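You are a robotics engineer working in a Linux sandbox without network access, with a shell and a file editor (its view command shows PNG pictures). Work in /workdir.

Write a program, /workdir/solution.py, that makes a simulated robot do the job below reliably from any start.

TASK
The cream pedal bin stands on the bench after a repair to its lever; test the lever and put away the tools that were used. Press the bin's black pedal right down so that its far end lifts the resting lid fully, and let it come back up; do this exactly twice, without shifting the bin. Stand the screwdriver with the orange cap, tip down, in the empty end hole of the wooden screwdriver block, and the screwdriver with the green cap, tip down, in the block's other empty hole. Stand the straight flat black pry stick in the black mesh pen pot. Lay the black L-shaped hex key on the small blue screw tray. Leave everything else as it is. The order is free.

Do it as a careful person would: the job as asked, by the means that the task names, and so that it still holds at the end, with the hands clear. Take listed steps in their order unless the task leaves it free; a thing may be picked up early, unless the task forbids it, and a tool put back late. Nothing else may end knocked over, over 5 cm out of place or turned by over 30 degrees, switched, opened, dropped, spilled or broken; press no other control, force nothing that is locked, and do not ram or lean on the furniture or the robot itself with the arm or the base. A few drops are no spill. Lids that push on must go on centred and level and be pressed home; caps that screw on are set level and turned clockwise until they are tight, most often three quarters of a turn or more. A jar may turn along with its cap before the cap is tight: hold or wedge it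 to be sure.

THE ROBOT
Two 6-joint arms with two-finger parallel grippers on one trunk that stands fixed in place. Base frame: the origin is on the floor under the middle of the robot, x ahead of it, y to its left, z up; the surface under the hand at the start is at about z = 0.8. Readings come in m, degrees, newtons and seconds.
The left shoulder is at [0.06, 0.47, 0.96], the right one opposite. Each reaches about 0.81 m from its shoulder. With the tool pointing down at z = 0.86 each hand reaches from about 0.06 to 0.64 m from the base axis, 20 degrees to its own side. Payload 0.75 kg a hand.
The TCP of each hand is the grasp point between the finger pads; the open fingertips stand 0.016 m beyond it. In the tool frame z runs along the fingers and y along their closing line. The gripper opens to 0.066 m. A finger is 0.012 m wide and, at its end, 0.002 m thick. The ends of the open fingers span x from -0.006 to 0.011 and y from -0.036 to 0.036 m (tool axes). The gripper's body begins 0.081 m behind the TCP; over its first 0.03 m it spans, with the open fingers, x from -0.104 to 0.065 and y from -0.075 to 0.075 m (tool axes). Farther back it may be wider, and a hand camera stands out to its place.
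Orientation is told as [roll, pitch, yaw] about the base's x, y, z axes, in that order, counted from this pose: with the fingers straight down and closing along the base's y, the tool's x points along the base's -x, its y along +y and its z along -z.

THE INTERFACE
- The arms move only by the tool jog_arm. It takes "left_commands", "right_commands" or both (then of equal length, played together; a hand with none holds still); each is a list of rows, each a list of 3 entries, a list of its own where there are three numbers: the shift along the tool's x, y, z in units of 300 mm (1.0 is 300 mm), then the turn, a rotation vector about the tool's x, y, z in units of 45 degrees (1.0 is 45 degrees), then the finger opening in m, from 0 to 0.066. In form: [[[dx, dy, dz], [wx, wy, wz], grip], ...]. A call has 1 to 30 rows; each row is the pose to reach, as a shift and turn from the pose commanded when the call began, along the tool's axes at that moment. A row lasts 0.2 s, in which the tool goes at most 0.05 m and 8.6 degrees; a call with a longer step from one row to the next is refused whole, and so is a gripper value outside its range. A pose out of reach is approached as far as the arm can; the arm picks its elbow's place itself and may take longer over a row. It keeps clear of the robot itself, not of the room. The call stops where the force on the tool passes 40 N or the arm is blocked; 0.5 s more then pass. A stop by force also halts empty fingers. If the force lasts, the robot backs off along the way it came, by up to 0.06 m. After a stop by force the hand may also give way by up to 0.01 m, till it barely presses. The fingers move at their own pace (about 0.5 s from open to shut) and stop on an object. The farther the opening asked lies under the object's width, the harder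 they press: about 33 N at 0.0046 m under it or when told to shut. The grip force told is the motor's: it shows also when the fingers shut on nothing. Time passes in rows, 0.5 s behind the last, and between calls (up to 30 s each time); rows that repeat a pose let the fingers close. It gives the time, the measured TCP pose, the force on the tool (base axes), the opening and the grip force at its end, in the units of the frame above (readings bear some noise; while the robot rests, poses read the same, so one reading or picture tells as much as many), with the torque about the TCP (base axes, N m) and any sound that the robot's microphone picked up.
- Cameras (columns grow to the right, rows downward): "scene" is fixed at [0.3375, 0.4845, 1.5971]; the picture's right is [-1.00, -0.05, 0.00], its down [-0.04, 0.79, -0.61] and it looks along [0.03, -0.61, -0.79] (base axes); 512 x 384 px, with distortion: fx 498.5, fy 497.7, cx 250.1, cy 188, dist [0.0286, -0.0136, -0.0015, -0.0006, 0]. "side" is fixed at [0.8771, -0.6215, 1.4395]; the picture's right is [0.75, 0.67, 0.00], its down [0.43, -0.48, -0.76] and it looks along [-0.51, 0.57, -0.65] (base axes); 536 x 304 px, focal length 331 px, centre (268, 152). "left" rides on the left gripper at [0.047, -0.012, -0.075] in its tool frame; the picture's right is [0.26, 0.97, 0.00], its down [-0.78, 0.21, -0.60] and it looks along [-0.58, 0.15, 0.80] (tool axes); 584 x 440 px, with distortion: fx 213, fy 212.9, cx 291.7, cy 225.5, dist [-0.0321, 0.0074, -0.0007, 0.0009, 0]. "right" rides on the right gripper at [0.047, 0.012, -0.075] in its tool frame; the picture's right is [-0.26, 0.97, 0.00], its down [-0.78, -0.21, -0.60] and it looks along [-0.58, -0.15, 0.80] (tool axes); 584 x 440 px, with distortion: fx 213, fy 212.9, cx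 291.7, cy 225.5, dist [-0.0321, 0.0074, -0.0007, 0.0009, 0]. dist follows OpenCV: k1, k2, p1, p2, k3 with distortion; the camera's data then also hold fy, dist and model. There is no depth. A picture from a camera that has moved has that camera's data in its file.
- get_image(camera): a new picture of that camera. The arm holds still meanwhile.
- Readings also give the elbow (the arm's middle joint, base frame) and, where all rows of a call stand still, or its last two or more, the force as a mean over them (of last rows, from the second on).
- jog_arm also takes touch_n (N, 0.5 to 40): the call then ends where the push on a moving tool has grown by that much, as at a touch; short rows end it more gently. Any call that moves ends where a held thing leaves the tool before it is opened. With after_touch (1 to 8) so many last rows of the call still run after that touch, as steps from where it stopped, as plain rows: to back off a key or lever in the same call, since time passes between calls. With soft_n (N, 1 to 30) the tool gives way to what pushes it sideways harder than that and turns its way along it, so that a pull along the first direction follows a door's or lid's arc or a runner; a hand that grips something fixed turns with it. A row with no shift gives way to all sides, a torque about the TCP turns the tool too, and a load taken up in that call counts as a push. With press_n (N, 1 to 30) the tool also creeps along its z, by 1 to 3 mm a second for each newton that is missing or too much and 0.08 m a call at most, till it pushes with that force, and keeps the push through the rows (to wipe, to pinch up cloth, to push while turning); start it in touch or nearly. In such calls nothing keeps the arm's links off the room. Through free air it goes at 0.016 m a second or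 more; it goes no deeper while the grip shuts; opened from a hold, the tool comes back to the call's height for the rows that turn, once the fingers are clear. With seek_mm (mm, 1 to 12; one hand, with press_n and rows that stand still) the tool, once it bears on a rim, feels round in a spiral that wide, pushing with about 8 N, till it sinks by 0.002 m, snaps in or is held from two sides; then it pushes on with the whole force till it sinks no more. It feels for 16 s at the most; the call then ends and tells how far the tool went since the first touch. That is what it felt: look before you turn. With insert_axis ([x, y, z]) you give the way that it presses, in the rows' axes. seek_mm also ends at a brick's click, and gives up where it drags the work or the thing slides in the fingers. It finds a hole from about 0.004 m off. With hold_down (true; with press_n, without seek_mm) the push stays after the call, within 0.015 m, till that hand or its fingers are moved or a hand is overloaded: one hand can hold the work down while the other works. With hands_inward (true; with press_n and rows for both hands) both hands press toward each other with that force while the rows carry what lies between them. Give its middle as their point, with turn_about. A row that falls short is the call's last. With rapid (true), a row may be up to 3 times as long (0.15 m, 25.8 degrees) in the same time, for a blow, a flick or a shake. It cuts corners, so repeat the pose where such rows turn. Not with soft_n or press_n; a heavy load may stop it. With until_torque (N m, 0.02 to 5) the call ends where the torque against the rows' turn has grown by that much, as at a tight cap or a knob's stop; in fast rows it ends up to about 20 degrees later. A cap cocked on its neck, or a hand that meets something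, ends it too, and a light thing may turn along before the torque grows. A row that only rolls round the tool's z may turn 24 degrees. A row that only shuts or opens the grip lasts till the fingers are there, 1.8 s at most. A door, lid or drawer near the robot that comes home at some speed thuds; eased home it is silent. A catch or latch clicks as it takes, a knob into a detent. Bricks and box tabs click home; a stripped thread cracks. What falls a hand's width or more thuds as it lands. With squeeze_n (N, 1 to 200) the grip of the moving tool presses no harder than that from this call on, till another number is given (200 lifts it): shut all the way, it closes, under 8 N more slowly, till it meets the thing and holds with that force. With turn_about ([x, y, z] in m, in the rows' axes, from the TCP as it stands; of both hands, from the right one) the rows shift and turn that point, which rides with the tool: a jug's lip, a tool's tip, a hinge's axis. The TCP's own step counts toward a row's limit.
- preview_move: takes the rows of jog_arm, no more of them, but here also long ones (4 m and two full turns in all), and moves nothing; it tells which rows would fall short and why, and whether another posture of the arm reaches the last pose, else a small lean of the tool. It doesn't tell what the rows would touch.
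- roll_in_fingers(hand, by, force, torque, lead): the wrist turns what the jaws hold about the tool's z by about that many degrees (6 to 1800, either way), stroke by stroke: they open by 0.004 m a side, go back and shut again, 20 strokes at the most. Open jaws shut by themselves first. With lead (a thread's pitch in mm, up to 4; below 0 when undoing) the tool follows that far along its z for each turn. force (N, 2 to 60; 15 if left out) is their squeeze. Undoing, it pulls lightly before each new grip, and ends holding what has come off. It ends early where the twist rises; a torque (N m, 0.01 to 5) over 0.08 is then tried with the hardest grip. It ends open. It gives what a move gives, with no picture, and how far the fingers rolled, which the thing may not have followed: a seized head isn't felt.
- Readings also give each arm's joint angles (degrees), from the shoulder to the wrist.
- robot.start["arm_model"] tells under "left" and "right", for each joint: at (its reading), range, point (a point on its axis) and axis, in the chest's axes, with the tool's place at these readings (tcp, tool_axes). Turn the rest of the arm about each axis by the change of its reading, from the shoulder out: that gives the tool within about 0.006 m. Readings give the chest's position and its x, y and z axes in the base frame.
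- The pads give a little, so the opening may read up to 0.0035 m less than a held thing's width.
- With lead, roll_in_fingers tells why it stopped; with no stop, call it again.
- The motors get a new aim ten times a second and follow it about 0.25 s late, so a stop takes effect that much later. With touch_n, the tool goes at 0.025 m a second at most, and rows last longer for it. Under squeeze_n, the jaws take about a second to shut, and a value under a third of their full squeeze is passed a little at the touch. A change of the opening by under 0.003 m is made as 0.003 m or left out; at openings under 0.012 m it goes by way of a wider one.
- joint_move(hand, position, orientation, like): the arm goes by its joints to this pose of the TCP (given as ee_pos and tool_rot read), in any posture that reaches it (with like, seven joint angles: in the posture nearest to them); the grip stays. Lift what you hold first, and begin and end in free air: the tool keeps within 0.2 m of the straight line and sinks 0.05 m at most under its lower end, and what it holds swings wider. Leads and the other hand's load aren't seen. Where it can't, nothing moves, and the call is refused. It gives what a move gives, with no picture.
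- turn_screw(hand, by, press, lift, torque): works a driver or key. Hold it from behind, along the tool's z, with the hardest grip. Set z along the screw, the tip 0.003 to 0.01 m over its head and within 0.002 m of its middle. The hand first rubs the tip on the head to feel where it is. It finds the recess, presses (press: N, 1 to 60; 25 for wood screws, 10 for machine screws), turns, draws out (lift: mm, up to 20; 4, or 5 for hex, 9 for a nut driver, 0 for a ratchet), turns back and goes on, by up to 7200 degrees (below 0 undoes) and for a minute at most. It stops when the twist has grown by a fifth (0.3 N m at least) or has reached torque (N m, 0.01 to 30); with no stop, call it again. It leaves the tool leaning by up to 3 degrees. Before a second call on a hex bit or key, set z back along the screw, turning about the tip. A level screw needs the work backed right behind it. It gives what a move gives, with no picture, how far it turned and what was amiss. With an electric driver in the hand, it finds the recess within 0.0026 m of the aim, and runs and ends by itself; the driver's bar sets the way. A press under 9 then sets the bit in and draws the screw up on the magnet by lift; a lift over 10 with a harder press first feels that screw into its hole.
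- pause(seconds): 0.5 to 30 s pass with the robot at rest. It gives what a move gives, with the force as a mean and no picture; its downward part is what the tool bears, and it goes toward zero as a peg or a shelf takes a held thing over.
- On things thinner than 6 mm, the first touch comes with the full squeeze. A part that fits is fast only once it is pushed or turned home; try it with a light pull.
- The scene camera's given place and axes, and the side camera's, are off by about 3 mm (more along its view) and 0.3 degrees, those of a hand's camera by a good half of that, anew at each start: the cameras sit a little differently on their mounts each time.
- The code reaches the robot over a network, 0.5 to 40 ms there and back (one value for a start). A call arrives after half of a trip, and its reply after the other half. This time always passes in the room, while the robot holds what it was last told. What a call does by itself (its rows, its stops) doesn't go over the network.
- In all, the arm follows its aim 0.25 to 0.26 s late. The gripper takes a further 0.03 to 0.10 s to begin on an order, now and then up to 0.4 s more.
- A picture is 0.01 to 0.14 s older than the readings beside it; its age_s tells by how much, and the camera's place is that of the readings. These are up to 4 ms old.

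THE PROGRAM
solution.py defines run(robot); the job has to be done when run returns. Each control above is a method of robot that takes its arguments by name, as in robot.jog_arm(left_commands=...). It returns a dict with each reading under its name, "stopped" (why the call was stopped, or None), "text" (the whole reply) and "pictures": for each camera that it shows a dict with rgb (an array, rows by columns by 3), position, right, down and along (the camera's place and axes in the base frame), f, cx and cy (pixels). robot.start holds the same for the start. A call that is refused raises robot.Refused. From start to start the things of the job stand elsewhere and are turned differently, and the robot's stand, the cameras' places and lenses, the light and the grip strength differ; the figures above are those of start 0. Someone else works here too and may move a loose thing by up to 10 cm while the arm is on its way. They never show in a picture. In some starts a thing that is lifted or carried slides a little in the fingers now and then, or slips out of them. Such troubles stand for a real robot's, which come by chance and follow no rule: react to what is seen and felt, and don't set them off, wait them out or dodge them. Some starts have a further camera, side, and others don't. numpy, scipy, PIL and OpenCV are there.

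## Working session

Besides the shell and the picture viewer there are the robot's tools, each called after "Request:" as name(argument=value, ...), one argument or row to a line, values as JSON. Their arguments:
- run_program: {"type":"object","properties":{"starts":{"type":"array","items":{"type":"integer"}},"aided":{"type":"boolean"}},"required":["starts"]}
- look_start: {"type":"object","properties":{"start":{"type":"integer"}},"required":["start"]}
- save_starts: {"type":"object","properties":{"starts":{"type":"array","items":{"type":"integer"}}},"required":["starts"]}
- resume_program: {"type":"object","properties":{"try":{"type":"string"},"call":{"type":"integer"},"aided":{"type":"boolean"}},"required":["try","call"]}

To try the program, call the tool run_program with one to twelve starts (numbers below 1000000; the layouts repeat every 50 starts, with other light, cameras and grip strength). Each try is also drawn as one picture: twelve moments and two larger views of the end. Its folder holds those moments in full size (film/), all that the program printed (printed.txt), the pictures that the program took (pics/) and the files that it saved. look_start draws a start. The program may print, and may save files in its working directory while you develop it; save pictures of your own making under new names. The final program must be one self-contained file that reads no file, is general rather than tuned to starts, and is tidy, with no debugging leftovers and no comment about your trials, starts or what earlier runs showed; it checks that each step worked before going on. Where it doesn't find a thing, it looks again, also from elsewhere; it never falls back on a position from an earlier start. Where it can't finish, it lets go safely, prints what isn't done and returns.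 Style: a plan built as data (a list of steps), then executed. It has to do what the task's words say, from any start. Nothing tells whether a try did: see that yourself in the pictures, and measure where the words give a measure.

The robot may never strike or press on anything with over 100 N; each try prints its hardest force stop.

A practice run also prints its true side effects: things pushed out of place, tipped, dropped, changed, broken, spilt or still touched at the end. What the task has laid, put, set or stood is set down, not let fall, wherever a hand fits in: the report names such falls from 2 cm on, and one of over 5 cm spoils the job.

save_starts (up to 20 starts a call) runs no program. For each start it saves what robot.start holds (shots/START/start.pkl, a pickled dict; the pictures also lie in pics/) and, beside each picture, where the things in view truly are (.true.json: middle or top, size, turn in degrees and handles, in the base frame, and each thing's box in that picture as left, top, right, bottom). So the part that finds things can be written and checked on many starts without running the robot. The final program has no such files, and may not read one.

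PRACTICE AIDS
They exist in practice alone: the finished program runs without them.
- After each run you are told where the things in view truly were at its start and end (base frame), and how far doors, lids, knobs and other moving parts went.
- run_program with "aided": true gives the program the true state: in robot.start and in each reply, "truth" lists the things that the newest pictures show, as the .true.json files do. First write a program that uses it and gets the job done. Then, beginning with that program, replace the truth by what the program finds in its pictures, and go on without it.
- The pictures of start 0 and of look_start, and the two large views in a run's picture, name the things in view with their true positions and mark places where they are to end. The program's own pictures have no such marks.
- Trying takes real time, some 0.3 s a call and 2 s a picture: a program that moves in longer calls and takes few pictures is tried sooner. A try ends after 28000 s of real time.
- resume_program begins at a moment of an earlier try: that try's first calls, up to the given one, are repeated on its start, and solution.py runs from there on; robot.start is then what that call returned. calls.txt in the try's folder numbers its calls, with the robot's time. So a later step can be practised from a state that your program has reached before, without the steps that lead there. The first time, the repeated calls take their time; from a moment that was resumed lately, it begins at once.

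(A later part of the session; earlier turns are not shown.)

View /workdir/dev/s0.png

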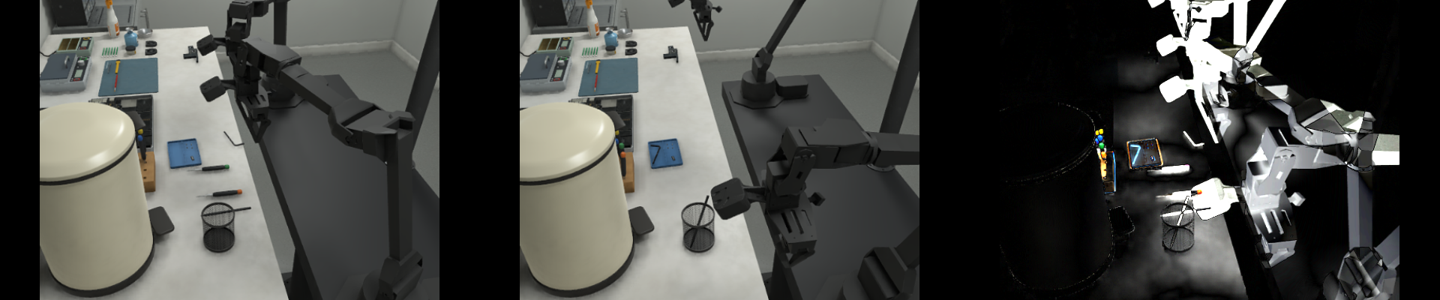

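Request:
run_program(
  starts=[200,206,208,212,215,193,194,195,196,197,198,199],
)

```text
start 200: the program ran to its end; ended at 459 s after 366 calls; force stops 0; side effects: none; picture: runs/026_start200/film.png
truly, at the start (base frame, m): star driver middle [0.403, -0.03, 0.807], turned -90.0 degrees; orange driver's hole top [0.61, -0.096, 0.805], turned -90.0 degrees; five point driver middle [0.423, -0.15, 0.807], turned -90.0 degrees; green driver's hole top [0.61, -0.132, 0.805], turned -90.0 degrees; nylon pry stick middle [0.359, 0.04, 0.802], turned 162.0 degrees; pen pot middle [0.329, 0.165, 0.849], turned -157.0 degrees; hex key middle [0.332, -0.23, 0.802], turned 136.0 degrees; screw tray middle [0.455, -0.382, 0.804], turned -163.0 degrees; pedal middle [0.569, 0.079, 0.839], turned to -0.0 degrees (shut 0.0, open 6.0); flat driver middle [0.611, -0.204, 0.872], turned -90.0 degrees; cross driver middle [0.611, -0.168, 0.872], turned -90.0 degrees; battery link middle [0.429, -0.415, 0.804], turned -155.0 degrees; driver block middle [0.61, -0.15, 0.821], turned -90.0 degrees; pedal bin lid middle [0.709, 0.13, 1.163], turned to -0.0 degrees (shut 0.0, open 94.0)
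truly, at the end (base frame, m): star driver middle [0.611, -0.095, 0.872], turned 78.0 degrees; orange driver's hole top [0.609, -0.096, 0.805], turned -90.0 degrees; five point driver middle [0.607, -0.132, 0.872], turned 77.0 degrees; green driver's hole top [0.61, -0.132, 0.805], turned -90.0 degrees; nylon pry stick middle [0.324, 0.161, 0.862], turned 53.0 degrees; pen pot middle [0.329, 0.165, 0.849], turned -157.0 degrees; hex key middle [0.449, -0.371, 0.805], turned 177.0 degrees; screw tray middle [0.455, -0.383, 0.804], turned -163.0 degrees; pedal middle [0.57, 0.078, 0.839], turned to -0.0 degrees (shut 0.0, open 6.0); battery link middle [0.429, -0.415, 0.804], turned -155.0 degrees
truly, parts that move: pedal turns from 0 (shut) to 6 (open) degrees: -0 at the start, -0 to 6.5 on the way, -0 at the end; pedal bin lid turns from 0 (shut) to 94 (open) degrees: -0 at the start, -0 to 7.6 on the way, 7.6 at the end; laptop lid turns from 0 (shut) to 125 (open) degrees: -0 at the start, -0 to -0 on the way, -0 at the end
   STOP stopped in row 3 (right hand): it sank and bears again, or is held from two sides; the commanded pose is now the measured one

start 206: the program ran to its end; ended at 483 s after 360 calls; force stops 0; side effects: none; picture: runs/026_start206/film.png
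truly, at the start (base frame, m): star driver middle [0.353, 0.02, 0.807], turned -90.0 degrees; orange driver's hole top [0.56, -0.046, 0.805], turned -90.0 degrees; five point driver middle [0.373, -0.1, 0.807], turned -90.0 degrees; green driver's hole top [0.56, -0.082, 0.805], turned -90.0 degrees; nylon pry stick middle [0.28, 0.039, 0.802], turned -90.0 degrees; pen pot middle [0.372, 0.206, 0.849], turned -107.0 degrees; hex key middle [0.421, -0.193, 0.802], turned 83.0 degrees; screw tray middle [0.307, -0.343, 0.804], turned 26.0 degrees; pedal middle [0.519, 0.129, 0.839], turned to -0.0 degrees (shut 0.0, open 6.0); battery link middle [0.327, -0.307, 0.804], turned 33.0 degrees; flat driver middle [0.561, -0.154, 0.872], turned -90.0 degrees; cross driver middle [0.561, -0.118, 0.872], turned -90.0 degrees; pedal bin lid middle [0.659, 0.18, 1.163], turned to -0.0 degrees (shut 0.0, open 94.0); driver block middle [0.56, -0.1, 0.821], turned -90.0 degrees; pedal bin middle [0.66, 0.18, 0.972], turned -70.0 degrees
truly, at the end (base frame, m): star driver middle [0.553, -0.05, 0.872], turned 64.0 degrees; orange driver's hole top [0.557, -0.053, 0.805], turned -88.0 degrees; five point driver middle [0.555, -0.087, 0.872], turned 91.0 degrees; green driver's hole top [0.559, -0.089, 0.805], turned -88.0 degrees; nylon pry stick middle [0.378, 0.205, 0.863], turned 170.0 degrees; pen pot middle [0.37, 0.207, 0.849], turned -107.0 degrees; hex key middle [0.32, -0.38, 0.805], turned -175.0 degrees; screw tray middle [0.307, -0.346, 0.804], turned 25.0 degrees; pedal middle [0.519, 0.128, 0.839], turned to -0.0 degrees (shut 0.0, open 6.0); battery link middle [0.327, -0.308, 0.804], turned 33.0 degrees; fault note middle [0.45, 0.45, 0.8], turned -90.0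 degrees; index card middle [0.59, 0.465, 0.801], turned 0.0 degrees
truly, parts that move: pedal turns from 0 (shut) to 6 (open) degrees: -0 at the start, -0 to 6.5 on the way, -0 at the end; pedal bin lid turns from 0 (shut) to 94 (open) degrees: -0 at the start, -0 to 19.7 on the way, -0 at the end; laptop lid turns from 0 (shut) to 125 (open) degrees: -0 at the start, -0 to -0 on the way, -0 at the end; glue drying box power key slides from 0 (shut) to 2 (open) mm: -0 at the start, -0 to -0 on the way, -0 at the end
   STOP stopped in row 3 (right hand): it sank and bears again, or is held from two sides; the commanded pose is now the measured one
   STOP stopped in row 3 (left hand): it sank and bears again, or is held from two sides; the commanded pose is now the measured one

start 208: the program ran to its end; ended at 463 s after 371 calls; force stops 0; side effects: none; picture: runs/026_start208/film.png
truly, at the start (base frame, m): star driver middle [0.352, -0.03, 0.807], turned -90.0 degrees; orange driver's hole top [0.56, -0.096, 0.805], turned -90.0 degrees; five point driver middle [0.372, -0.15, 0.807], turned -90.0 degrees; green driver's hole top [0.56, -0.132, 0.805], turned -90.0 degrees; nylon pry stick middle [0.274, 0.07, 0.802], turned 110.0 degrees; pen pot middle [0.374, 0.097, 0.849], turned -19.0 degrees; hex key middle [0.338, -0.191, 0.802], turned -1.0 degrees; screw tray middle [0.362, -0.412, 0.804], turned 111.0 degrees; pedal middle [0.519, 0.079, 0.839], turned to -0.0 degrees (shut 0.0, open 6.0); flat driver middle [0.561, -0.204, 0.872], turned -90.0 degrees; cross driver middle [0.561, -0.168, 0.872], turned -90.0 degrees; battery link middle [0.327, -0.389, 0.804], turned 119.0 degrees; driver block middle [0.56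, -0.15, 0.821], turned -90.0 degrees; pedal bin lid middle [0.659, 0.13, 1.163], turned to -0.0 degrees (shut 0.0, open 94.0); pedal bin middle [0.66, 0.13, 0.972], turned -70.0 degrees
truly, at the end (base frame, m): star driver middle [0.555, -0.099, 0.872], turned 88.0 degrees; orange driver's hole top [0.557, -0.098, 0.805], turned -89.0 degrees; five point driver middle [0.556, -0.135, 0.872], turned 76.0 degrees; green driver's hole top [0.557, -0.134, 0.805], turned -89.0 degrees; nylon pry stick middle [0.373, 0.09, 0.863], turned -108.0 degrees; pen pot middle [0.374, 0.097, 0.849], turned -19.0 degrees; hex key middle [0.365, -0.405, 0.805], turned 91.0 degrees; screw tray middle [0.355, -0.413, 0.804], turned 111.0 degrees; pedal middle [0.52, 0.08, 0.839], turned to -0.0 degrees (shut 0.0, open 6.0); battery link middle [0.321, -0.39, 0.804], turned 120.0 degrees
truly, parts that move: pedal turns from 0 (shut) to 6 (open) degrees: -0 at the start, -0 to 6.5 on the way, -0 at the end; pedal bin lid turns from 0 (shut) to 94 (open) degrees: -0 at the start, -0 to 16.2 on the way, -0 at the end; laptop lid turns from 0 (shut) to 125 (open) degrees: -0 at the start, -0 to -0 on the way, -0 at the end
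   STOP stopped in row 3 (right hand): it sank and bears again, or is held from two sides; the commanded pose is now the measured one

start 212: the program ran to its end; ended at 434 s after 344 calls; force stops 0; side effects: none; picture: runs/026_start212/film.png
truly, at the start (base frame, m): star driver middle [0.353, -0.03, 0.807], turned -90.0 degrees; orange driver's hole top [0.56, -0.096, 0.805], turned -90.0 degrees; five point driver middle [0.373, -0.15, 0.807], turned -90.0 degrees; green driver's hole top [0.56, -0.132, 0.805], turned -90.0 degrees; nylon pry stick middle [0.366, -0.093, 0.802], turned -6.0 degrees; pen pot middle [0.341, 0.042, 0.849], turned -161.0 degrees; hex key middle [0.272, -0.332, 0.802], turned -96.0 degrees; screw tray middle [0.44, -0.332, 0.804], turned -27.0 degrees; pedal middle [0.519, 0.079, 0.839], turned to -0.0 degrees (shut 0.0, open 6.0); flat driver middle [0.561, -0.204, 0.872], turned -90.0 degrees; cross driver middle [0.561, -0.168, 0.872], turned -90.0 degrees; battery link middle [0.481, -0.326, 0.804], turned -19.0 degrees; driver block middle [0.56, -0.15, 0.821], turned -90.0 degrees; pedal bin lid middle [0.659, 0.13, 1.163], turned to -0.0 degrees (shut 0.0, open 94.0); pedal bin middle [0.66, 0.13, 0.972], turned -70.0 degrees
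truly, at the end (base frame, m): star driver middle [0.558, -0.1, 0.872], turned 99.0 degrees; orange driver's hole top [0.558, -0.097, 0.805], turned -89.0 degrees; five point driver middle [0.556, -0.133, 0.872], turned 74.0 degrees; green driver's hole top [0.559, -0.133, 0.805], turned -89.0 degrees; nylon pry stick middle [0.347, 0.046, 0.863], turned 30.0 degrees; pen pot middle [0.341, 0.042, 0.849], turned -161.0 degrees; hex key middle [0.436, -0.344, 0.805], turned -48.0 degrees; screw tray middle [0.438, -0.334, 0.804], turned -27.0 degrees; pedal middle [0.519, 0.078, 0.839], turned to -0.0 degrees (shut 0.0, open 6.0); fault note middle [0.45, 0.4, 0.8], turned -90.0 degrees
truly, parts that move: pedal turns from 0 (shut) to 6 (open) degrees: -0 at the start, -0 to 6.5 on the way, -0 at the end; pedal bin lid turns from 0 (shut) to 94 (open) degrees: -0 at the start, -0 to 8.7 on the way, -0 at the end; laptop lid turns from 0 (shut) to 125 (open) degrees: -0 at the start, -0 to -0 on the way, -0 at the end
   STOP stopped in row 3 (right hand): it sank and bears again, or is held from two sides; the commanded pose is now the measured one

start 215: the program ran to its end; ended at 452 s after 359 calls; force stops 0; side effects: none; picture: runs/026_start215/film.png
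truly, at the start (base frame, m): star driver middle [0.403, 0.17, 0.807], turned -90.0 degrees; orange driver's hole top [0.61, 0.104, 0.805], turned -90.0 degrees; five point driver middle [0.423, 0.05, 0.807], turned -90.0 degrees; green driver's hole top [0.61, 0.068, 0.805], turned -90.0 degrees; nylon pry stick middle [0.398, 0.102, 0.802], turned 174.0 degrees; pen pot middle [0.435, 0.291, 0.849], turned -61.0 degrees; hex key middle [0.356, -0.09, 0.802], turned 52.0 degrees; screw tray middle [0.435, -0.265, 0.804], turned 41.0 degrees; pedal middle [0.569, 0.279, 0.839], turned to -0.0 degrees (shut 0.0, open 6.0); battery link middle [0.445, -0.225, 0.804], turned 49.0 degrees; flat driver middle [0.611, -0.004, 0.872], turned -90.0 degrees; cross driver middle [0.611, 0.032, 0.872], turned -90.0 degrees; driver block middle [0.61, 0.05, 0.821], turned -90.0 degrees; pedal bin lid middle [0.709, 0.33, 1.163], turned to -0.0 degrees (shut 0.0, open 94.0)
truly, at the end (base frame, m): star driver middle [0.607, 0.107, 0.872], turned 67.0 degrees; orange driver's hole top [0.609, 0.106, 0.805], turned -89.0 degrees; five point driver middle [0.606, 0.071, 0.872], turned 86.0 degrees; green driver's hole top [0.61, 0.07, 0.805], turned -89.0 degrees; nylon pry stick middle [0.442, 0.296, 0.863], turned 19.0 degrees; pen pot middle [0.435, 0.291, 0.849], turned -61.0 degrees; hex key middle [0.446, -0.271, 0.805], turned 21.0 degrees; screw tray middle [0.437, -0.267, 0.804], turned 41.0 degrees; pedal middle [0.569, 0.279, 0.839], turned to -0.0 degrees (shut 0.0, open 6.0); fault note middle [0.5, 0.6, 0.8], turned -90.0 degrees; battery link middle [0.446, -0.226, 0.804], turned 49.0 degrees
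truly, parts that move: pedal turns from 0 (shut) to 6 (open) degrees: -0 at the start, -0 to 6.5 on the way, -0 at the end; pedal bin lid turns from 0 (shut) to 94 (open) degrees: -0 at the start, -0 to 17.6 on the way, -0 at the end; laptop lid turns from 0 (shut) to 125 (open) degrees: -0 at the start, -0 to -0 on the way, -0 at the end
   STOP stopped in row 3 (left hand): it sank and bears again, or is held from two sides; the commanded pose is now the measured one

start 193: the program ran to its end; ended at 459 s after 367 calls; force stops 0; side effects: none; picture: runs/026_start193/film.png
truly, at the start (base frame, m): star driver middle [0.353, 0.12, 0.807], turned -90.0 degrees; orange driver's hole top [0.56, 0.054, 0.805], turned -90.0 degrees; five point driver middle [0.373, 0.0, 0.807], turned -90.0 degrees; green driver's hole top [0.56, 0.018, 0.805], turned -90.0 degrees; nylon pry stick middle [0.293, 0.091, 0.802], turned 3.0 degrees; pen pot middle [0.271, 0.298, 0.849], turned 177.0 degrees; hex key middle [0.322, -0.12, 0.802], turned 106.0 degrees; screw tray middle [0.357, -0.274, 0.804], turned 129.0 degrees; pedal middle [0.519, 0.229, 0.839], turned to -0.0 degrees (shut 0.0, open 6.0); pedal bin lid middle [0.659, 0.28, 1.163], turned to -0.0 degrees (shut 0.0, open 94.0); flat driver middle [0.561, -0.054, 0.872], turned -90.0 degrees; cross driver middle [0.561, -0.018, 0.872], turned -90.0 degrees; battery link middle [0.317, -0.262, 0.804], turned 137.0 degrees; pedal bin middle [0.66, 0.28, 0.972], turned -70.0 degrees; driver block middle [0.56, 0.0, 0.821], turned -90.0 degrees; fault note middle [0.45, 0.55, 0.8], turned -90.0 degrees
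truly, at the end (base frame, m): star driver middle [0.556, 0.048, 0.872], turned 65.0 degrees; orange driver's hole top [0.553, 0.049, 0.805], turned -88.0 degrees; five point driver middle [0.551, 0.016, 0.872], turned 29.0 degrees; green driver's hole top [0.555, 0.013, 0.805], turned -88.0 degrees; nylon pry stick middle [0.267, 0.291, 0.863], turned -116.0 degrees; pen pot middle [0.271, 0.298, 0.849], turned 177.0 degrees; hex key middle [0.36, -0.264, 0.805], turned 109.0 degrees; screw tray middle [0.352, -0.275, 0.804], turned 129.0 degrees; pedal middle [0.519, 0.229, 0.839], turned to -0.0 degrees (shut 0.0, open 6.0); battery link middle [0.314, -0.263, 0.804], turned 137.0 degrees; fault note middle [0.45, 0.55, 0.8], turned -90.0 degrees; pedal bin lid middle [0.659, 0.28, 1.163], turned to -0.0 degrees (shut 0.0, open 94.0)
truly, parts that move: pedal turns from 0 (shut) to 6 (open) degrees: -0 at the start, -0 to 6.5 on the way, -0 at the end; pedal bin lid turns from 0 (shut) to 94 (open) degrees: -0 at the start, -0 to 9.6 on the way, -0 at the end; laptop lid turns from 0 (shut) to 125 (open) degrees: -0 at the start, -0 to -0 on the way, -0 at the end; glue drying box power key slides from 0 (shut) to 2 (open) mm: -0 at the start, -0 to -0 on the way, -0 at the end
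   STOP stopped in row 3 (left hand): it sank and bears again, or is held from two sides; the commanded pose is now the measured one
   STOP stopped in row 3 (left hand): it sank and bears again, or is held from two sides; the commanded pose is now the measured one

start 194: the program ran to its end; ended at 442 s after 358 calls; force stops 0; side effects: none; picture: runs/026_start194/film.png
truly, at the start (base frame, m): star driver middle [0.353, 0.02, 0.807], turned -90.0 degrees; orange driver's hole top [0.56, -0.046, 0.805], turned -90.0 degrees; five point driver middle [0.373, -0.1, 0.807], turned -90.0 degrees; green driver's hole top [0.56, -0.082, 0.805], turned -90.0 degrees; nylon pry stick middle [0.31, 0.117, 0.802], turned -3.0 degrees; pen pot middle [0.349, 0.301, 0.849], turned 29.0 degrees; hex key middle [0.281, -0.213, 0.802], turned 8.0 degrees; screw tray middle [0.414, -0.329, 0.804], turned 74.0 degrees; pedal middle [0.519, 0.129, 0.839], turned to -0.0 degrees (shut 0.0, open 6.0); battery link middle [0.4, -0.29, 0.804], turned 82.0 degrees; flat driver middle [0.561, -0.154, 0.872], turned -90.0 degrees; cross driver middle [0.561, -0.118, 0.872], turned -90.0 degrees; driver block middle [0.56, -0.1, 0.821], turned -90.0 degrees; pedal bin lid middle [0.659, 0.18, 1.163], turned to -0.0 degrees (shut 0.0, open 94.0)
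truly, at the end (base frame, m): star driver middle [0.557, -0.05, 0.872], turned 79.0 degrees; orange driver's hole top [0.559, -0.049, 0.805], turned -89.0 degrees; five point driver middle [0.556, -0.087, 0.872], turned 79.0 degrees; green driver's hole top [0.559, -0.085, 0.805], turned -89.0 degrees; nylon pry stick middle [0.356, 0.304, 0.863], turned 32.0 degrees; pen pot middle [0.349, 0.301, 0.849], turned 29.0 degrees; hex key middle [0.426, -0.327, 0.805], turned 54.0 degrees; screw tray middle [0.411, -0.327, 0.804], turned 74.0 degrees; pedal middle [0.519, 0.128, 0.839], turned to -0.0 degrees (shut 0.0, open 6.0); fault note middle [0.45, 0.45, 0.8], turned -90.0 degrees; battery link middle [0.398, -0.288, 0.804], turned 82.0 degrees; index card middle [0.59, 0.465, 0.801], turned 0.0 degrees
truly, parts that move: pedal turns from 0 (shut) to 6 (open) degrees: -0 at the start, -0 to 6.5 on the way, -0 at the end; pedal bin lid turns from 0 (shut) to 94 (open) degrees: -0 at the start, -0 to 19.4 on the way, -0 at the end; laptop lid turns from 0 (shut) to 125 (open) degrees: -0 at the start, -0 to -0 on the way, -0 at the end; glue drying box power key slides from 0 (shut) to 2 (open) mm: -0 at the start, -0 to -0 on the way, -0 at the end
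   STOP stopped in row 3 (right hand): it sank and bears again, or is held from two sides; the commanded pose is now the measured one

start 195: the program ran to its end; ended at 628 s after 473 calls; force stops 1, the hardest at 40 N; side effects: none; picture: runs/026_start195/film.png
truly, at the start (base frame, m): star driver middle [0.353, 0.12, 0.807], turned -90.0 degrees; orange driver's hole top [0.56, 0.054, 0.805], turned -90.0 degrees; five point driver middle [0.373, 0.0, 0.807], turned -90.0 degrees; green driver's hole top [0.56, 0.018, 0.805], turned -90.0 degrees; nylon pry stick middle [0.321, 0.046, 0.802], turned -172.0 degrees; pen pot middle [0.311, 0.35, 0.849], turned -21.0 degrees; hex key middle [0.405, -0.065, 0.802], turned -19.0 degrees; screw tray middle [0.405, -0.294, 0.804], turned -44.0 degrees; pedal middle [0.519, 0.229, 0.839], turned to -0.0 degrees (shut 0.0, open 6.0); flat driver middle [0.561, -0.054, 0.872], turned -90.0 degrees; cross driver middle [0.561, -0.018, 0.872], turned -90.0 degrees; pedal bin lid middle [0.659, 0.28, 1.163], turned to -0.0 degrees (shut 0.0, open 94.0); driver block middle [0.56, 0.0, 0.821], turned -90.0 degrees; battery link middle [0.446, -0.3, 0.804], turned -36.0 degrees
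truly, at the end (base frame, m): star driver middle [0.564, 0.077, 0.872], turned 77.0 degrees; orange driver's hole top [0.562, 0.075, 0.805], turned -87.0 degrees; five point driver middle [0.567, 0.037, 0.872], turned 88.0 degrees; green driver's hole top [0.563, 0.039, 0.805], turned -87.0 degrees; nylon pry stick middle [0.33, 0.364, 0.872], turned -145.0 degrees; pen pot middle [0.311, 0.35, 0.849], turned -21.0 degrees; hex key middle [0.372, -0.32, 0.805], turned 117.0 degrees; screw tray middle [0.401, -0.296, 0.804], turned -44.0 degrees; pedal middle [0.519, 0.228, 0.839], turned to -0.0 degrees (shut 0.0, open 6.0); fault note middle [0.45, 0.55, 0.8], turned -90.0 degrees; battery link middle [0.443, -0.302, 0.804], turned -36.0 degrees
truly, parts that move: pedal turns from 0 (shut) to 6 (open) degrees: -0 at the start, -0 to 6.5 on the way, -0 at the end; pedal bin lid turns from 0 (shut) to 94 (open) degrees: -0 at the start, -0 to 6.5 on the way, -0 at the end; laptop lid turns from 0 (shut) to 125 (open) degrees: -0 at the start, -0 to -0 on the way, -0 at the end
   STOP stopped in row 3 (left hand): it sank and bears again, or is held from two sides; the commanded pose is now the measured one
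   STOP stopped in row 3 (left hand): it sank and bears again, or is held from two sides; the commanded pose is now the measured one
   STOP stopped in row 1 (left hand): the force on the tool passed its limit at 40 N (the readings are from after the stop); the commanded pose is now the mea
   STOP stopped in row 3 (left hand): it sank and bears again, or is held from two sides; the commanded pose is now the measured one

start 196: the program ran to its end; ended at 413 s after 345 calls; force stops 0; side effects: none; picture: runs/026_start196/film.png
truly, at the start (base frame, m): star driver middle [0.353, 0.12, 0.807], turned -90.0 degrees; orange driver's hole top [0.56, 0.054, 0.805], turned -90.0 degrees; five point driver middle [0.373, 0.0, 0.807], turned -90.0 degrees; green driver's hole top [0.56, 0.018, 0.805], turned -90.0 degrees; nylon pry stick middle [0.323, 0.176, 0.802], turned -160.0 degrees; pen pot middle [0.388, 0.411, 0.849], turned -127.0 degrees; hex key middle [0.295, -0.124, 0.802], turned 41.0 degrees; screw tray middle [0.391, -0.314, 0.804], turned 31.0 degrees; pedal middle [0.519, 0.229, 0.839], turned to -0.0 degrees (shut 0.0, open 6.0); flat driver middle [0.561, -0.054, 0.872], turned -90.0 degrees; cross driver middle [0.561, -0.018, 0.872], turned -90.0 degrees; battery link middle [0.408, -0.276, 0.804], turned 39.0 degrees; pedal bin lid middle [0.659, 0.28, 1.163], turned to -0.0 degrees (shut 0.0, open 94.0); driver block middle [0.56, 0.0, 0.821], turned -90.0 degrees
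truly, at the end (base frame, m): star driver middle [0.559, 0.053, 0.872], turned 84.0 degrees; orange driver's hole top [0.561, 0.054, 0.805], turned -90.0 degrees; five point driver middle [0.561, 0.02, 0.872], turned 18.0 degrees; green driver's hole top [0.561, 0.018, 0.805], turned -90.0 degrees; nylon pry stick middle [0.394, 0.412, 0.862], turned -162.0 degrees; pen pot middle [0.388, 0.411, 0.849], turned -127.0 degrees; hex key middle [0.401, -0.321, 0.805], turned 11.0 degrees; screw tray middle [0.392, -0.316, 0.804], turned 31.0 degrees; pedal middle [0.519, 0.228, 0.839], turned to -0.0 degrees (shut 0.0, open 6.0); fault note middle [0.45, 0.55, 0.8], turned -90.0 degrees; battery link middle [0.409, -0.277, 0.804], turned 39.0 degrees; pedal bin lid middle [0.659, 0.28, 1.163], turned to -0.0 degrees (shut 0.0, open 94.0)
truly, parts that move: pedal turns from 0 (shut) to 6 (open) degrees: -0 at the start, -0 to 6.5 on the way, -0 at the end; pedal bin lid turns from 0 (shut) to 94 (open) degrees: -0 at the start, -0 to 20 on the way, -0 at the end; laptop lid turns from 0 (shut) to 125 (open) degrees: -0 at the start, -0 to -0 on the way, -0 at the end

start 197: the program ran to its end; ended at 474 s after 368 calls; force stops 0; side effects: none; picture: runs/026_start197/film.png
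truly, at the start (base frame, m): star driver middle [0.353, 0.02, 0.807], turned -90.0 degrees; orange driver's hole top [0.56, -0.046, 0.805], turned -90.0 degrees; five point driver middle [0.372, -0.1, 0.807], turned -90.0 degrees; green driver's hole top [0.56, -0.082, 0.805], turned -90.0 degrees; nylon pry stick middle [0.365, 0.074, 0.802], turned -2.0 degrees; pen pot middle [0.281, 0.164, 0.849], turned 1.0 degrees; hex key middle [0.402, -0.262, 0.802], turned -76.0 degrees; screw tray middle [0.388, -0.384, 0.804], turned -173.0 degrees; pedal middle [0.519, 0.129, 0.839], turned to -0.0 degrees (shut 0.0, open 6.0); flat driver middle [0.561, -0.154, 0.872], turned -90.0 degrees; cross driver middle [0.561, -0.118, 0.872], turned -90.0 degrees; driver block middle [0.56, -0.1, 0.821], turned -90.0 degrees; battery link middle [0.357, -0.412, 0.804], turned -165.0 degrees; pedal bin lid middle [0.659, 0.18, 1.163], turned to -0.0 degrees (shut 0.0, open 94.0); pedal bin middle [0.66, 0.18, 0.972], turned -70.0 degrees
truly, at the end (base frame, m): star driver middle [0.554, -0.05, 0.872], turned 86.0 degrees; orange driver's hole top [0.556, -0.048, 0.805], turned -88.0 degrees; five point driver middle [0.559, -0.084, 0.872], turned 86.0 degrees; green driver's hole top [0.557, -0.084, 0.805], turned -88.0 degrees; nylon pry stick middle [0.273, 0.161, 0.864], turned -144.0 degrees; pen pot middle [0.281, 0.164, 0.849], turned 1.0 degrees; hex key middle [0.385, -0.373, 0.805], turned 167.0 degrees; screw tray middle [0.388, -0.385, 0.804], turned -173.0 degrees; pedal middle [0.519, 0.128, 0.839], turned to -0.0 degrees (shut 0.0, open 6.0); battery link middle [0.357, -0.412, 0.804], turned -165.0 degrees
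truly, parts that move: pedal turns from 0 (shut) to 6 (open) degrees: -0 at the start, -0 to 6.5 on the way, -0 at the end; pedal bin lid turns from 0 (shut) to 94 (open) degrees: -0 at the start, -0 to 21.8 on the way, -0 at the end; laptop lid turns from 0 (shut) to 125 (open) degrees: -0 at the start, -0 to -0 on the way, -0 at the end; glue drying box power key slides from 0 (shut) to 2 (open) mm: -0 at the start, -0 to -0 on the way, -0 at the end
   STOP stopped in row 3 (right hand): it sank and bears again, or is held from two sides; the commanded pose is now the measured one
   STOP stopped in row 3 (right hand): it sank and bears again, or is held from two sides; the commanded pose is now the measured one

start 198: the program ran to its end; ended at 502 s after 400 calls; force stops 0; side effects: none; picture: runs/026_start198/film.png
truly, at the start (base frame, m): star driver middle [0.353, 0.07, 0.807], turned -90.0 degrees; orange driver's hole top [0.56, 0.004, 0.805], turned -90.0 degrees; five point driver middle [0.372, -0.05, 0.807], turned -90.0 degrees; green driver's hole top [0.56, -0.032, 0.805], turned -90.0 degrees; nylon pry stick middle [0.4, 0.174, 0.802], turned 107.0 degrees; pen pot middle [0.306, 0.381, 0.849], turned 147.0 degrees; hex key middle [0.37, -0.097, 0.802], turned -176.0 degrees; screw tray middle [0.374, -0.35, 0.804], turned 48.0 degrees; pedal middle [0.519, 0.179, 0.839], turned to -0.0 degrees (shut 0.0, open 6.0); flat driver middle [0.561, -0.104, 0.872], turned -90.0 degrees; cross driver middle [0.561, -0.068, 0.872], turned -90.0 degrees; battery link middle [0.379, -0.309, 0.804], turned 56.0 degrees; driver block middle [0.56, -0.05, 0.821], turned -90.0 degrees; pedal bin lid middle [0.659, 0.23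, 1.163], turned to -0.0 degrees (shut 0.0, open 94.0)
truly, at the end (base frame, m): star driver middle [0.562, 0.001, 0.872], turned 73.0 degrees; orange driver's hole top [0.563, 0.003, 0.805], turned -91.0 degrees; five point driver middle [0.561, -0.033, 0.872], turned 87.0 degrees; green driver's hole top [0.562, -0.033, 0.805], turned -91.0 degrees; nylon pry stick middle [0.307, 0.373, 0.863], turned -100.0 degrees; pen pot middle [0.306, 0.381, 0.849], turned 147.0 degrees; hex key middle [0.385, -0.356, 0.805], turned 28.0 degrees; screw tray middle [0.375, -0.353, 0.804], turned 48.0 degrees; pedal middle [0.519, 0.178, 0.839], turned to -0.0 degrees (shut 0.0, open 6.0); battery link middle [0.38, -0.311, 0.804], turned 56.0 degrees; fault note middle [0.45, 0.5, 0.8], turned -90.0 degrees; index card middle [0.59, 0.515, 0.801], turned 0.0 degrees
truly, parts that move: pedal turns from 0 (shut) to 6 (open) degrees: -0 at the start, -0 to 6.5 on the way, -0 at the end; pedal bin lid turns from 0 (shut) to 94 (open) degrees: -0 at the start, -0 to 3.3 on the way, -0 at the end; laptop lid turns from 0 (shut) to 125 (open) degrees: -0 at the start, -0 to -0 on the way, -0 at the end
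   STOP stopped in row 3 (left hand): it sank and bears again, or is held from two sides; the commanded pose is now the measured one

start 199: the program ran to its end; ended at 451 s after 356 calls; force stops 0; side effects: none; picture: runs/026_start199/film.png
truly, at the start (base frame, m): star driver middle [0.353, -0.03, 0.807], turned -90.0 degrees; orange driver's hole top [0.56, -0.096, 0.805], turned -90.0 degrees; five point driver middle [0.373, -0.15, 0.807], turned -90.0 degrees; green driver's hole top [0.56, -0.132, 0.805], turned -90.0 degrees; nylon pry stick middle [0.307, 0.106, 0.802], turned -159.0 degrees; pen pot middle [0.405, 0.225, 0.849], turned 106.0 degrees; hex key middle [0.283, -0.211, 0.802], turned -174.0 degrees; screw tray middle [0.435, -0.288, 0.804], turned 100.0 degrees; pedal middle [0.519, 0.079, 0.839], turned to -0.0 degrees (shut 0.0, open 6.0); battery link middle [0.406, -0.259, 0.804], turned 108.0 degrees; cross driver middle [0.561, -0.168, 0.872], turned -90.0 degrees; flat driver middle [0.561, -0.204, 0.872], turned -90.0 degrees; driver block middle [0.56, -0.15, 0.821], turned -90.0 degrees; pedal bin lid middle [0.659, 0.13, 1.163], turned to -0.0 degrees (shut 0.0, open 94.0); pedal bin middle [0.66, 0.13, 0.972], turned -70.0 degrees
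truly, at the end (base frame, m): star driver middle [0.559, -0.097, 0.872], turned 89.0 degrees; orange driver's hole top [0.561, -0.096, 0.805], turned -90.0 degrees; five point driver middle [0.559, -0.13, 0.872], turned 61.0 degrees; green driver's hole top [0.561, -0.132, 0.805], turned -90.0 degrees; nylon pry stick middle [0.408, 0.226, 0.863], turned 14.0 degrees; pen pot middle [0.401, 0.224, 0.849], turned 107.0 degrees; hex key middle [0.474, -0.285, 0.805], turned -101.0 degrees; screw tray middle [0.435, -0.288, 0.804], turned 100.0 degrees; pedal middle [0.519, 0.078, 0.839], turned to -0.0 degrees (shut 0.0, open 6.0); fault note middle [0.45, 0.4, 0.8], turned -90.0 degrees; battery link middle [0.405, -0.259, 0.804], turned 108.0 degrees; index card middle [0.59, 0.415, 0.801], turned 0.0 degrees
truly, parts that move: pedal turns from 0 (shut) to 6 (open) degrees: -0 at the start, -0 to 6.5 on the way, -0 at the end; pedal bin lid turns from 0 (shut) to 94 (open) degrees: -0 at the start, -0 to 4.9 on the way, -0 at the end; laptop lid turns from 0 (shut) to 125 (open) degrees: -0 at the start, -0 to -0 on the way, -0 at the end
```

```bash
cd /workdir; awk '/== stand the green/{f=1} /== stand the pry/{f=0} f' runs/026_start195/debug.txt | cut -c1-150 | awk '/ low /{n++; last=$0; if(n<=0)print; next} {if(n){print last"  ("n" steps)"; n=0} print}' | head -120
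```

```text
== stand the green screwdriver in the inner hole
   grasp cost 0.33 left [ 0.5  -0.   -0.87] [-0.87 -0.   -0.5 ] [0.028 0.    0.011]
   [158] left bloc 0.9/1.0/1 blue 1.0/1.0/1 yell 1.0/1.0/0 oran 0.7/1.0/1 gree 0.8/1.0/0 bin 0.1/1.0/0 pry  0.5/1.0/0
   [160] left bloc 0.9/0.9/0 blue 1.0/1.0/1 yell 0.9/1.0/0 oran 0.4/1.0/0 gree 0.8/1.0/0 bin 0.1/0.9/0 pry  0.3/1.0/0
      settle [ 1.8  2.  -3.1] [ 0.01  0.1  -0.44 -0.39  0.18  0.41]
      settle [ 1.7 -0.5  0.5] [-0.24  0.07 -0.2  -0.05  0.34 -0.3 ]
      settle [-0.9 -0.1  0.3] [-0.06 -0.04  0.04 -0.13 -0.14  0.09]
      low [  0.1  -0.1 -15.6] trail 5.4 [-0.1 -6.8 10.5]  (7 steps)
   grip 0.0127 height 2.2
   [178] left bloc 0.3/0.7/2!! bloc 0.3/0.7/2!! oran 0.4/1.0/0 gree 0.6/0.9/0 pry  0.4/1.0/0
   spot cost 0.28
   [181] left scre 0.3/1.0/0 bloc 0.9/1.0/3 blue 0.9/1.0/2 yell 0.9/1.0/1 gree 0.6/1.0/2!! gree 0.6/1.0/2
   [183] left yell 0.3/1.0/0 gree 0.6/1.0/1 bin 0.1/0.8/0
   doubt 1.8 True True
   [186] right bloc 0.3/1.0/1 blue 0.4/1.0/2 yell 0.7/1.0/2 oran 0.8/1.0/1 gree 0.6/1.0/1 pen  0.3/1.0/0 bin 0.6/0.9/1
   doubt 1.1 True True
      settle [-0.7  0.8 -5.9] [-0.21  0.29 -0.34 -0.02  0.36 -0.27]
      settle [0.3 0.4 0.1] [-0.14  0.18 -0.21 -0.25  0.06 -0.1 ]
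   [193] left yell 0.3/1.0/0 gree 0.6/1.0/0
   miss [  0.8   0.3 -49.2]
      low [  2.5   2.1 -40.7] trail 7.3 [ 2.9 -5.8  8.3]  (16 steps)
   STOP stopped in row 3 (left hand): it sank and bears again, or is held from two sides; the commanded pose is now the measured one
   [212] left bloc 0.2/1.0/0!! blue 0.5/0.9/24 yell 0.5/0.8/0 gree 0.6/1.0/2
   rest [ 0.1  9.6 -1.6] first 8.1
   spot cost 0.28
   [215] left scre 0.5/1.0/2 bloc 0.6/1.0/5!! bloc 0.6/1.0/5 blue 0.3/1.0/12!! blue 0.3/1.0/12 yell 0.4/1.0/10!! yell 0.4/1.0/10 gree 0.6/1.0/0 bin 0.
   [217] left blue 0.1/1.0/0 gree 0.6/1.0/0
   doubt 1.6 True True
   [219] right bloc 0.7/0.9/1 blue 0.8/1.0/1 yell 0.9/1.0/1 gree 0.7/1.0/0 bin 0.2/0.9/0
   doubt 0.9 True True
      settle [ 0.4  4.1 -5.4] [-0.53 -0.41 -0.19 -0.67  0.32  0.16]
      settle [-0.3 -0.7  0.8] [-0.49 -0.56  0.44  0.37  0.09 -1.07]
      settle [-0.4 -0.2 -2.3] [-0.39 -0.75  0.27 -0.22 -0.   -0.26]
   [227] left yell 0.2/1.0/0 gree 0.6/1.0/0
   miss [ -0.2  -0.1 -51. ]
      low [  2.6   1.4 -43. ] trail 5.0 [-5.   5.   8.1]  (16 steps)
   STOP stopped in row 3 (left hand): it sank and bears again, or is held from two sides; the commanded pose is now the measured one
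   [246] left blue 0.5/1.0/2 yell 0.6/1.0/1 gree 0.6/0.9/3
   rest [ 5.   0.6 -3.4] first 8.0
   [250] left bloc 0.6/1.0/5 blue 0.9/1.0/5 yell 0.5/1.0/0 gree 0.9/1.0/2
   after True [-0.0151  0.0069  0.1345] [-0.03 -0.08 -1.  ]
== stand the orange screwdriver in the end hole
   grasp cost 0.19 left [ 0.5   0.   -0.87] [-0.87  0.   -0.5 ] [ 0.028 -0.     0.012]
   [254] left bloc 0.5/1.0/2 oran 0.7/1.0/0 gree 0.8/1.0/2 bin 0.3/1.0/0 pry  0.4/1.0/0
   [256] left bloc 0.5/0.8/2 oran 0.8/1.0/1 gree 1.0/1.0/1 bin 0.3/0.8/0 pry  0.3/1.0/0
      settle [ 0.4  0.8 -1.7] [-0.19 -1.26 -0.05  0.59  0.38 -0.42]
      low [  0.4  -0.6 -17.4] trail 3.6 [-5.4 -0.6 15.6]  (7 steps)
   STOP stopped in row 1 (left hand): the force on the tool passed its limit at 40 N (the readings are from after the stop); the commanded pose is now
   grip 0.0125 height 2.3
   [271] left oran 0.6/1.0/1 bin 0.1/0.9/0 pry  0.5/1.0/0
   spot cost 0.14
   [274] left scre 0.3/1.0/0 bloc 0.7/1.0/1 blue 0.9/1.0/3 yell 0.9/1.0/1 oran 0.4/1.0/2!! oran 0.4/1.0/2 gree 0.9/1.0/0 bin 0.2/1.0/0
   [276] left blue 0.2/1.0/1 yell 0.5/1.0/0 oran 0.5/1.0/0
   doubt 2.1 True True
   [279] right bloc 0.2/1.0/1 blue 0.4/0.9/2 yell 0.5/1.0/1 oran 0.8/1.0/0 gree 0.2/1.0/1 pen  0.3/1.0/0 bin 0.5/0.9/0
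   doubt 1.0 True True
      settle [ -3.1   4.  -21.4] [-0.19 -0.45 -0.32 -0.41 -0.04  0.09]
      settle [-0.2 -1.4 -1.5] [-0.15 -0.65 -0.29 -0.62  0.13  0.57]
      settle [0.4 1.3 0.7] [-0.29 -0.42 -0.58 -0.68  0.36  0.47]
      settle [ 1.2 -0.   0.8] [-0.4  -0.43 -0.46 -0.7   0.51  0.32]
      settle [-1.6  0.5  0.7] [-0.21 -0.32 -0.44 -0.46 -0.02  0.15]
      settle [-0.1 -1.6 -1.7] [-0.18 -0.69 -0.02 -0.09 -0.05 -0.06]
   [294] left blue 0.2/1.0/0 yell 0.5/1.0/0 oran 0.5/1.0/0 gree 0.1/1.0/0
   miss [ -0.1  -1.4 -50.5]
      settle [ 0.9 -0.4  0.6] [-0.21 -0.63 -0.18 -0.62  0.29  0.07]
      settle [0.2 1.2 2.1] [-0.39 -0.36 -0.12  0.08  0.25 -0.56]
      settle [ 0.1  0.1 -1.9] [-0.4  -0.43 -0.42 -0.44  0.45  0.21]
   [301] left blue 0.2/1.0/0 yell 0.5/1.0/0 oran 0.5/1.0/0 gree 0.1/1.0/0
   miss [  0.7  -0.1 -50.2]
      low [  3.1   1.3 -41.2] trail 3.8 [ 0.6 -2.7  7.1]  (15 steps)
   [319] left blue 0.6/1.0/3 yell 0.4/1.0/0 oran 0.5/1.0/2 gree 0.5/1.0/0
   rest [ 1.3 -2.3 -8.6] first 8.9
   spot cost 0.18
   [322] left bloc 0.2/0.6/2!! blue 0.2/1.0/4 yell 0.4/1.0/0 oran 0.5/1.0/0 gree 0.1/1.0/0!!
   [324] left scre 0.5/0.9/3 bloc 0.5/1.0/7 blue 0.6/1.0/3 yell 0.7/1.0/0 oran 0.5/0.9/1 gree 0.7/1.0/1 bin 0.4/1.0/1 pry  0.8/1.0/0 hex  0.2/1.0/0
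   [326] left blue 0.2/1.0/0 yell 0.4/1.0/0 oran 0.5/1.0/1
   doubt 1.6 True True
   [329] right bloc 0.3/1.0/2 blue 0.3/1.0/2 yell 0.5/1.0/0 oran 0.6/1.0/1 gree 0.3/1.0/1 pen  0.2/1.0/1 bin 0.4/0.9/1 pry  0.2/0.8/0
   doubt 0.8 True True
      settle [-3.   2.1 -5.7] [-0.16  0.14 -0.86 -0.97  0.52  0.2 ]
      settle [ 0.6 -1.6  2.6] [-0.1   0.18 -0.54 -0.92  0.39  0.26]
      settle [-0.8 -0.1 -0.5] [-0.02 -0.03  0.    0.1   0.03 -0.84]
      settle [-0.7  0.7 -0.7] [-0.14  0.24 -0.59 -0.18  0.52 -0.53]
      settle [ 1.3  2.  -1.4] [-0.17  0.07 -0.77 -0.99  0.21  0.24]
      settle [ 0.7 -2.6  0.7] [-0.23 -0.05 -0.41 -0.79  0.65  0.03]
   [344] left blue 0.2/0.9/0 yell 0.4/1.0/0 oran 0.5/1.0/0
   miss [  1.4  -2.7 -48.3]
      settle [-2.7  0.4  0.5] [ 0.14  0.08 -0.52 -0.58 -0.17  0.07]
      settle [ 1.4 -0.  -1.2] [ 0.02 -0.11 -0.52 -1.03  0.14  0.27]
      settle [0.4 1.1 0.9] [-0.1   0.03 -0.52 -0.73  0.14 -0.07]
      settle [-0.7 -1.4  1.1] [-0.09  0.3  -0.83 -0.95  0.49  0.43]
      settle [0.9 0.9 0.5] [-0.19  0.14 -0.25 -0.06  0.32 -0.99]
      settle [ 0.9 -0.7  0.5] [-0.14  0.04 -0.15 -0.44  0.14 -0.29]
   [357] left bloc 0.1/1.0/2 blue 0.2/0.9/1 yell 0.4/1.0/1 oran 0.5/1.0/1
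   miss [  0.9  -0.6 -49.3]
      low [  2.4  -1.4 -40.6] trail 7.4 [ 1.4 -3.8  8. ]  (16 steps)
   STOP stopped in row 3 (left hand): it sank and bears again, or is held from two sides; the commanded pose is now the measured one
   [376] left bloc 0.2/0.9/0!! blue 0.6/0.9/4 yell 0.6/1.0/1 oran 0.6/1.0/3 gree 0.4/1.0/0!! gree 0.4/1.0/0
   rest [ 3.  -0.9 -1.7] first 8.6
   [380] left bloc 0.5/1.0/1 blue 0.6/1.0/3 yell 0.5/1.0/0 oran 0.8/1.0/0 gree 0.9/1.0/0
   after True [-0.0577  0.0052  0.1343] [ 0.03 -0.06 -1.  ]
```

```bash
cd /workdir; cat dev/final.sh; ls dev/src; wc -l dev/src/*; sed -n 1,40p dev/src/a_geometry.py
```

```text
#!/bin/bash
# tidy build: dev/final.py
cd /workdir/dev/src; cat a_*.py b_*.py c_*.py d_*.py e_*.py f_*.py | grep -v '# DEBUG' > /workdir/dev/final.py
cd ..; python -m py_compile final.py; awk 'length>100{print FILENAME": "FNR" too long"}' final.py; python -m pyflakes final.py 2>/dev/null
a_geometry.py
b_shapes.py
c_world.py
d_motion.py
e_job.py
f_steps.py
  146 dev/src/a_geometry.py
  180 dev/src/b_shapes.py
  496 dev/src/c_world.py
  327 dev/src/d_motion.py
  155 dev/src/e_job.py
  409 dev/src/f_steps.py
 1713 total
"""Test the lever of a pedal bin and put away the tools that were used.

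The job is the list PLAN at the end of this file.  Every picture is matched against the
outlines of the things on the bench; one Kalman filter keeps their poses together with the
errors of the joint readings and of the camera mounts.  Moves are planned against that
estimate and closed on the joint readings.  Lengths are in metres, angles in radians.
"""
import itertools
from dataclasses import dataclass

import cv2
import numpy as np
from scipy.sparse.csgraph import dijkstra
from scipy.spatial.transform import Rotation

DEG = np.pi / 180
X, Y, Z = np.eye(3)
SIDES = ("left", "right")
BENCH = 0.8                                  # height of the bench top
WORK_AREA = ((0.15, -0.65), (0.80, 0.65))    # corners of the part of it that is searched


class Trouble(Exception):
    """A step did not work as planned."""


# ---------------------------------------------------------------- poses (4 x 4 matrices)

def unit(v):
    return v / np.maximum(np.linalg.norm(v, axis=-1, keepdims=True), 1e-12)


def shift(*offset):
    pose = np.eye(4)
    pose[:3, 3] = np.hstack(offset)
    return pose


def turn(vector):
    pose = np.eye(4)
```

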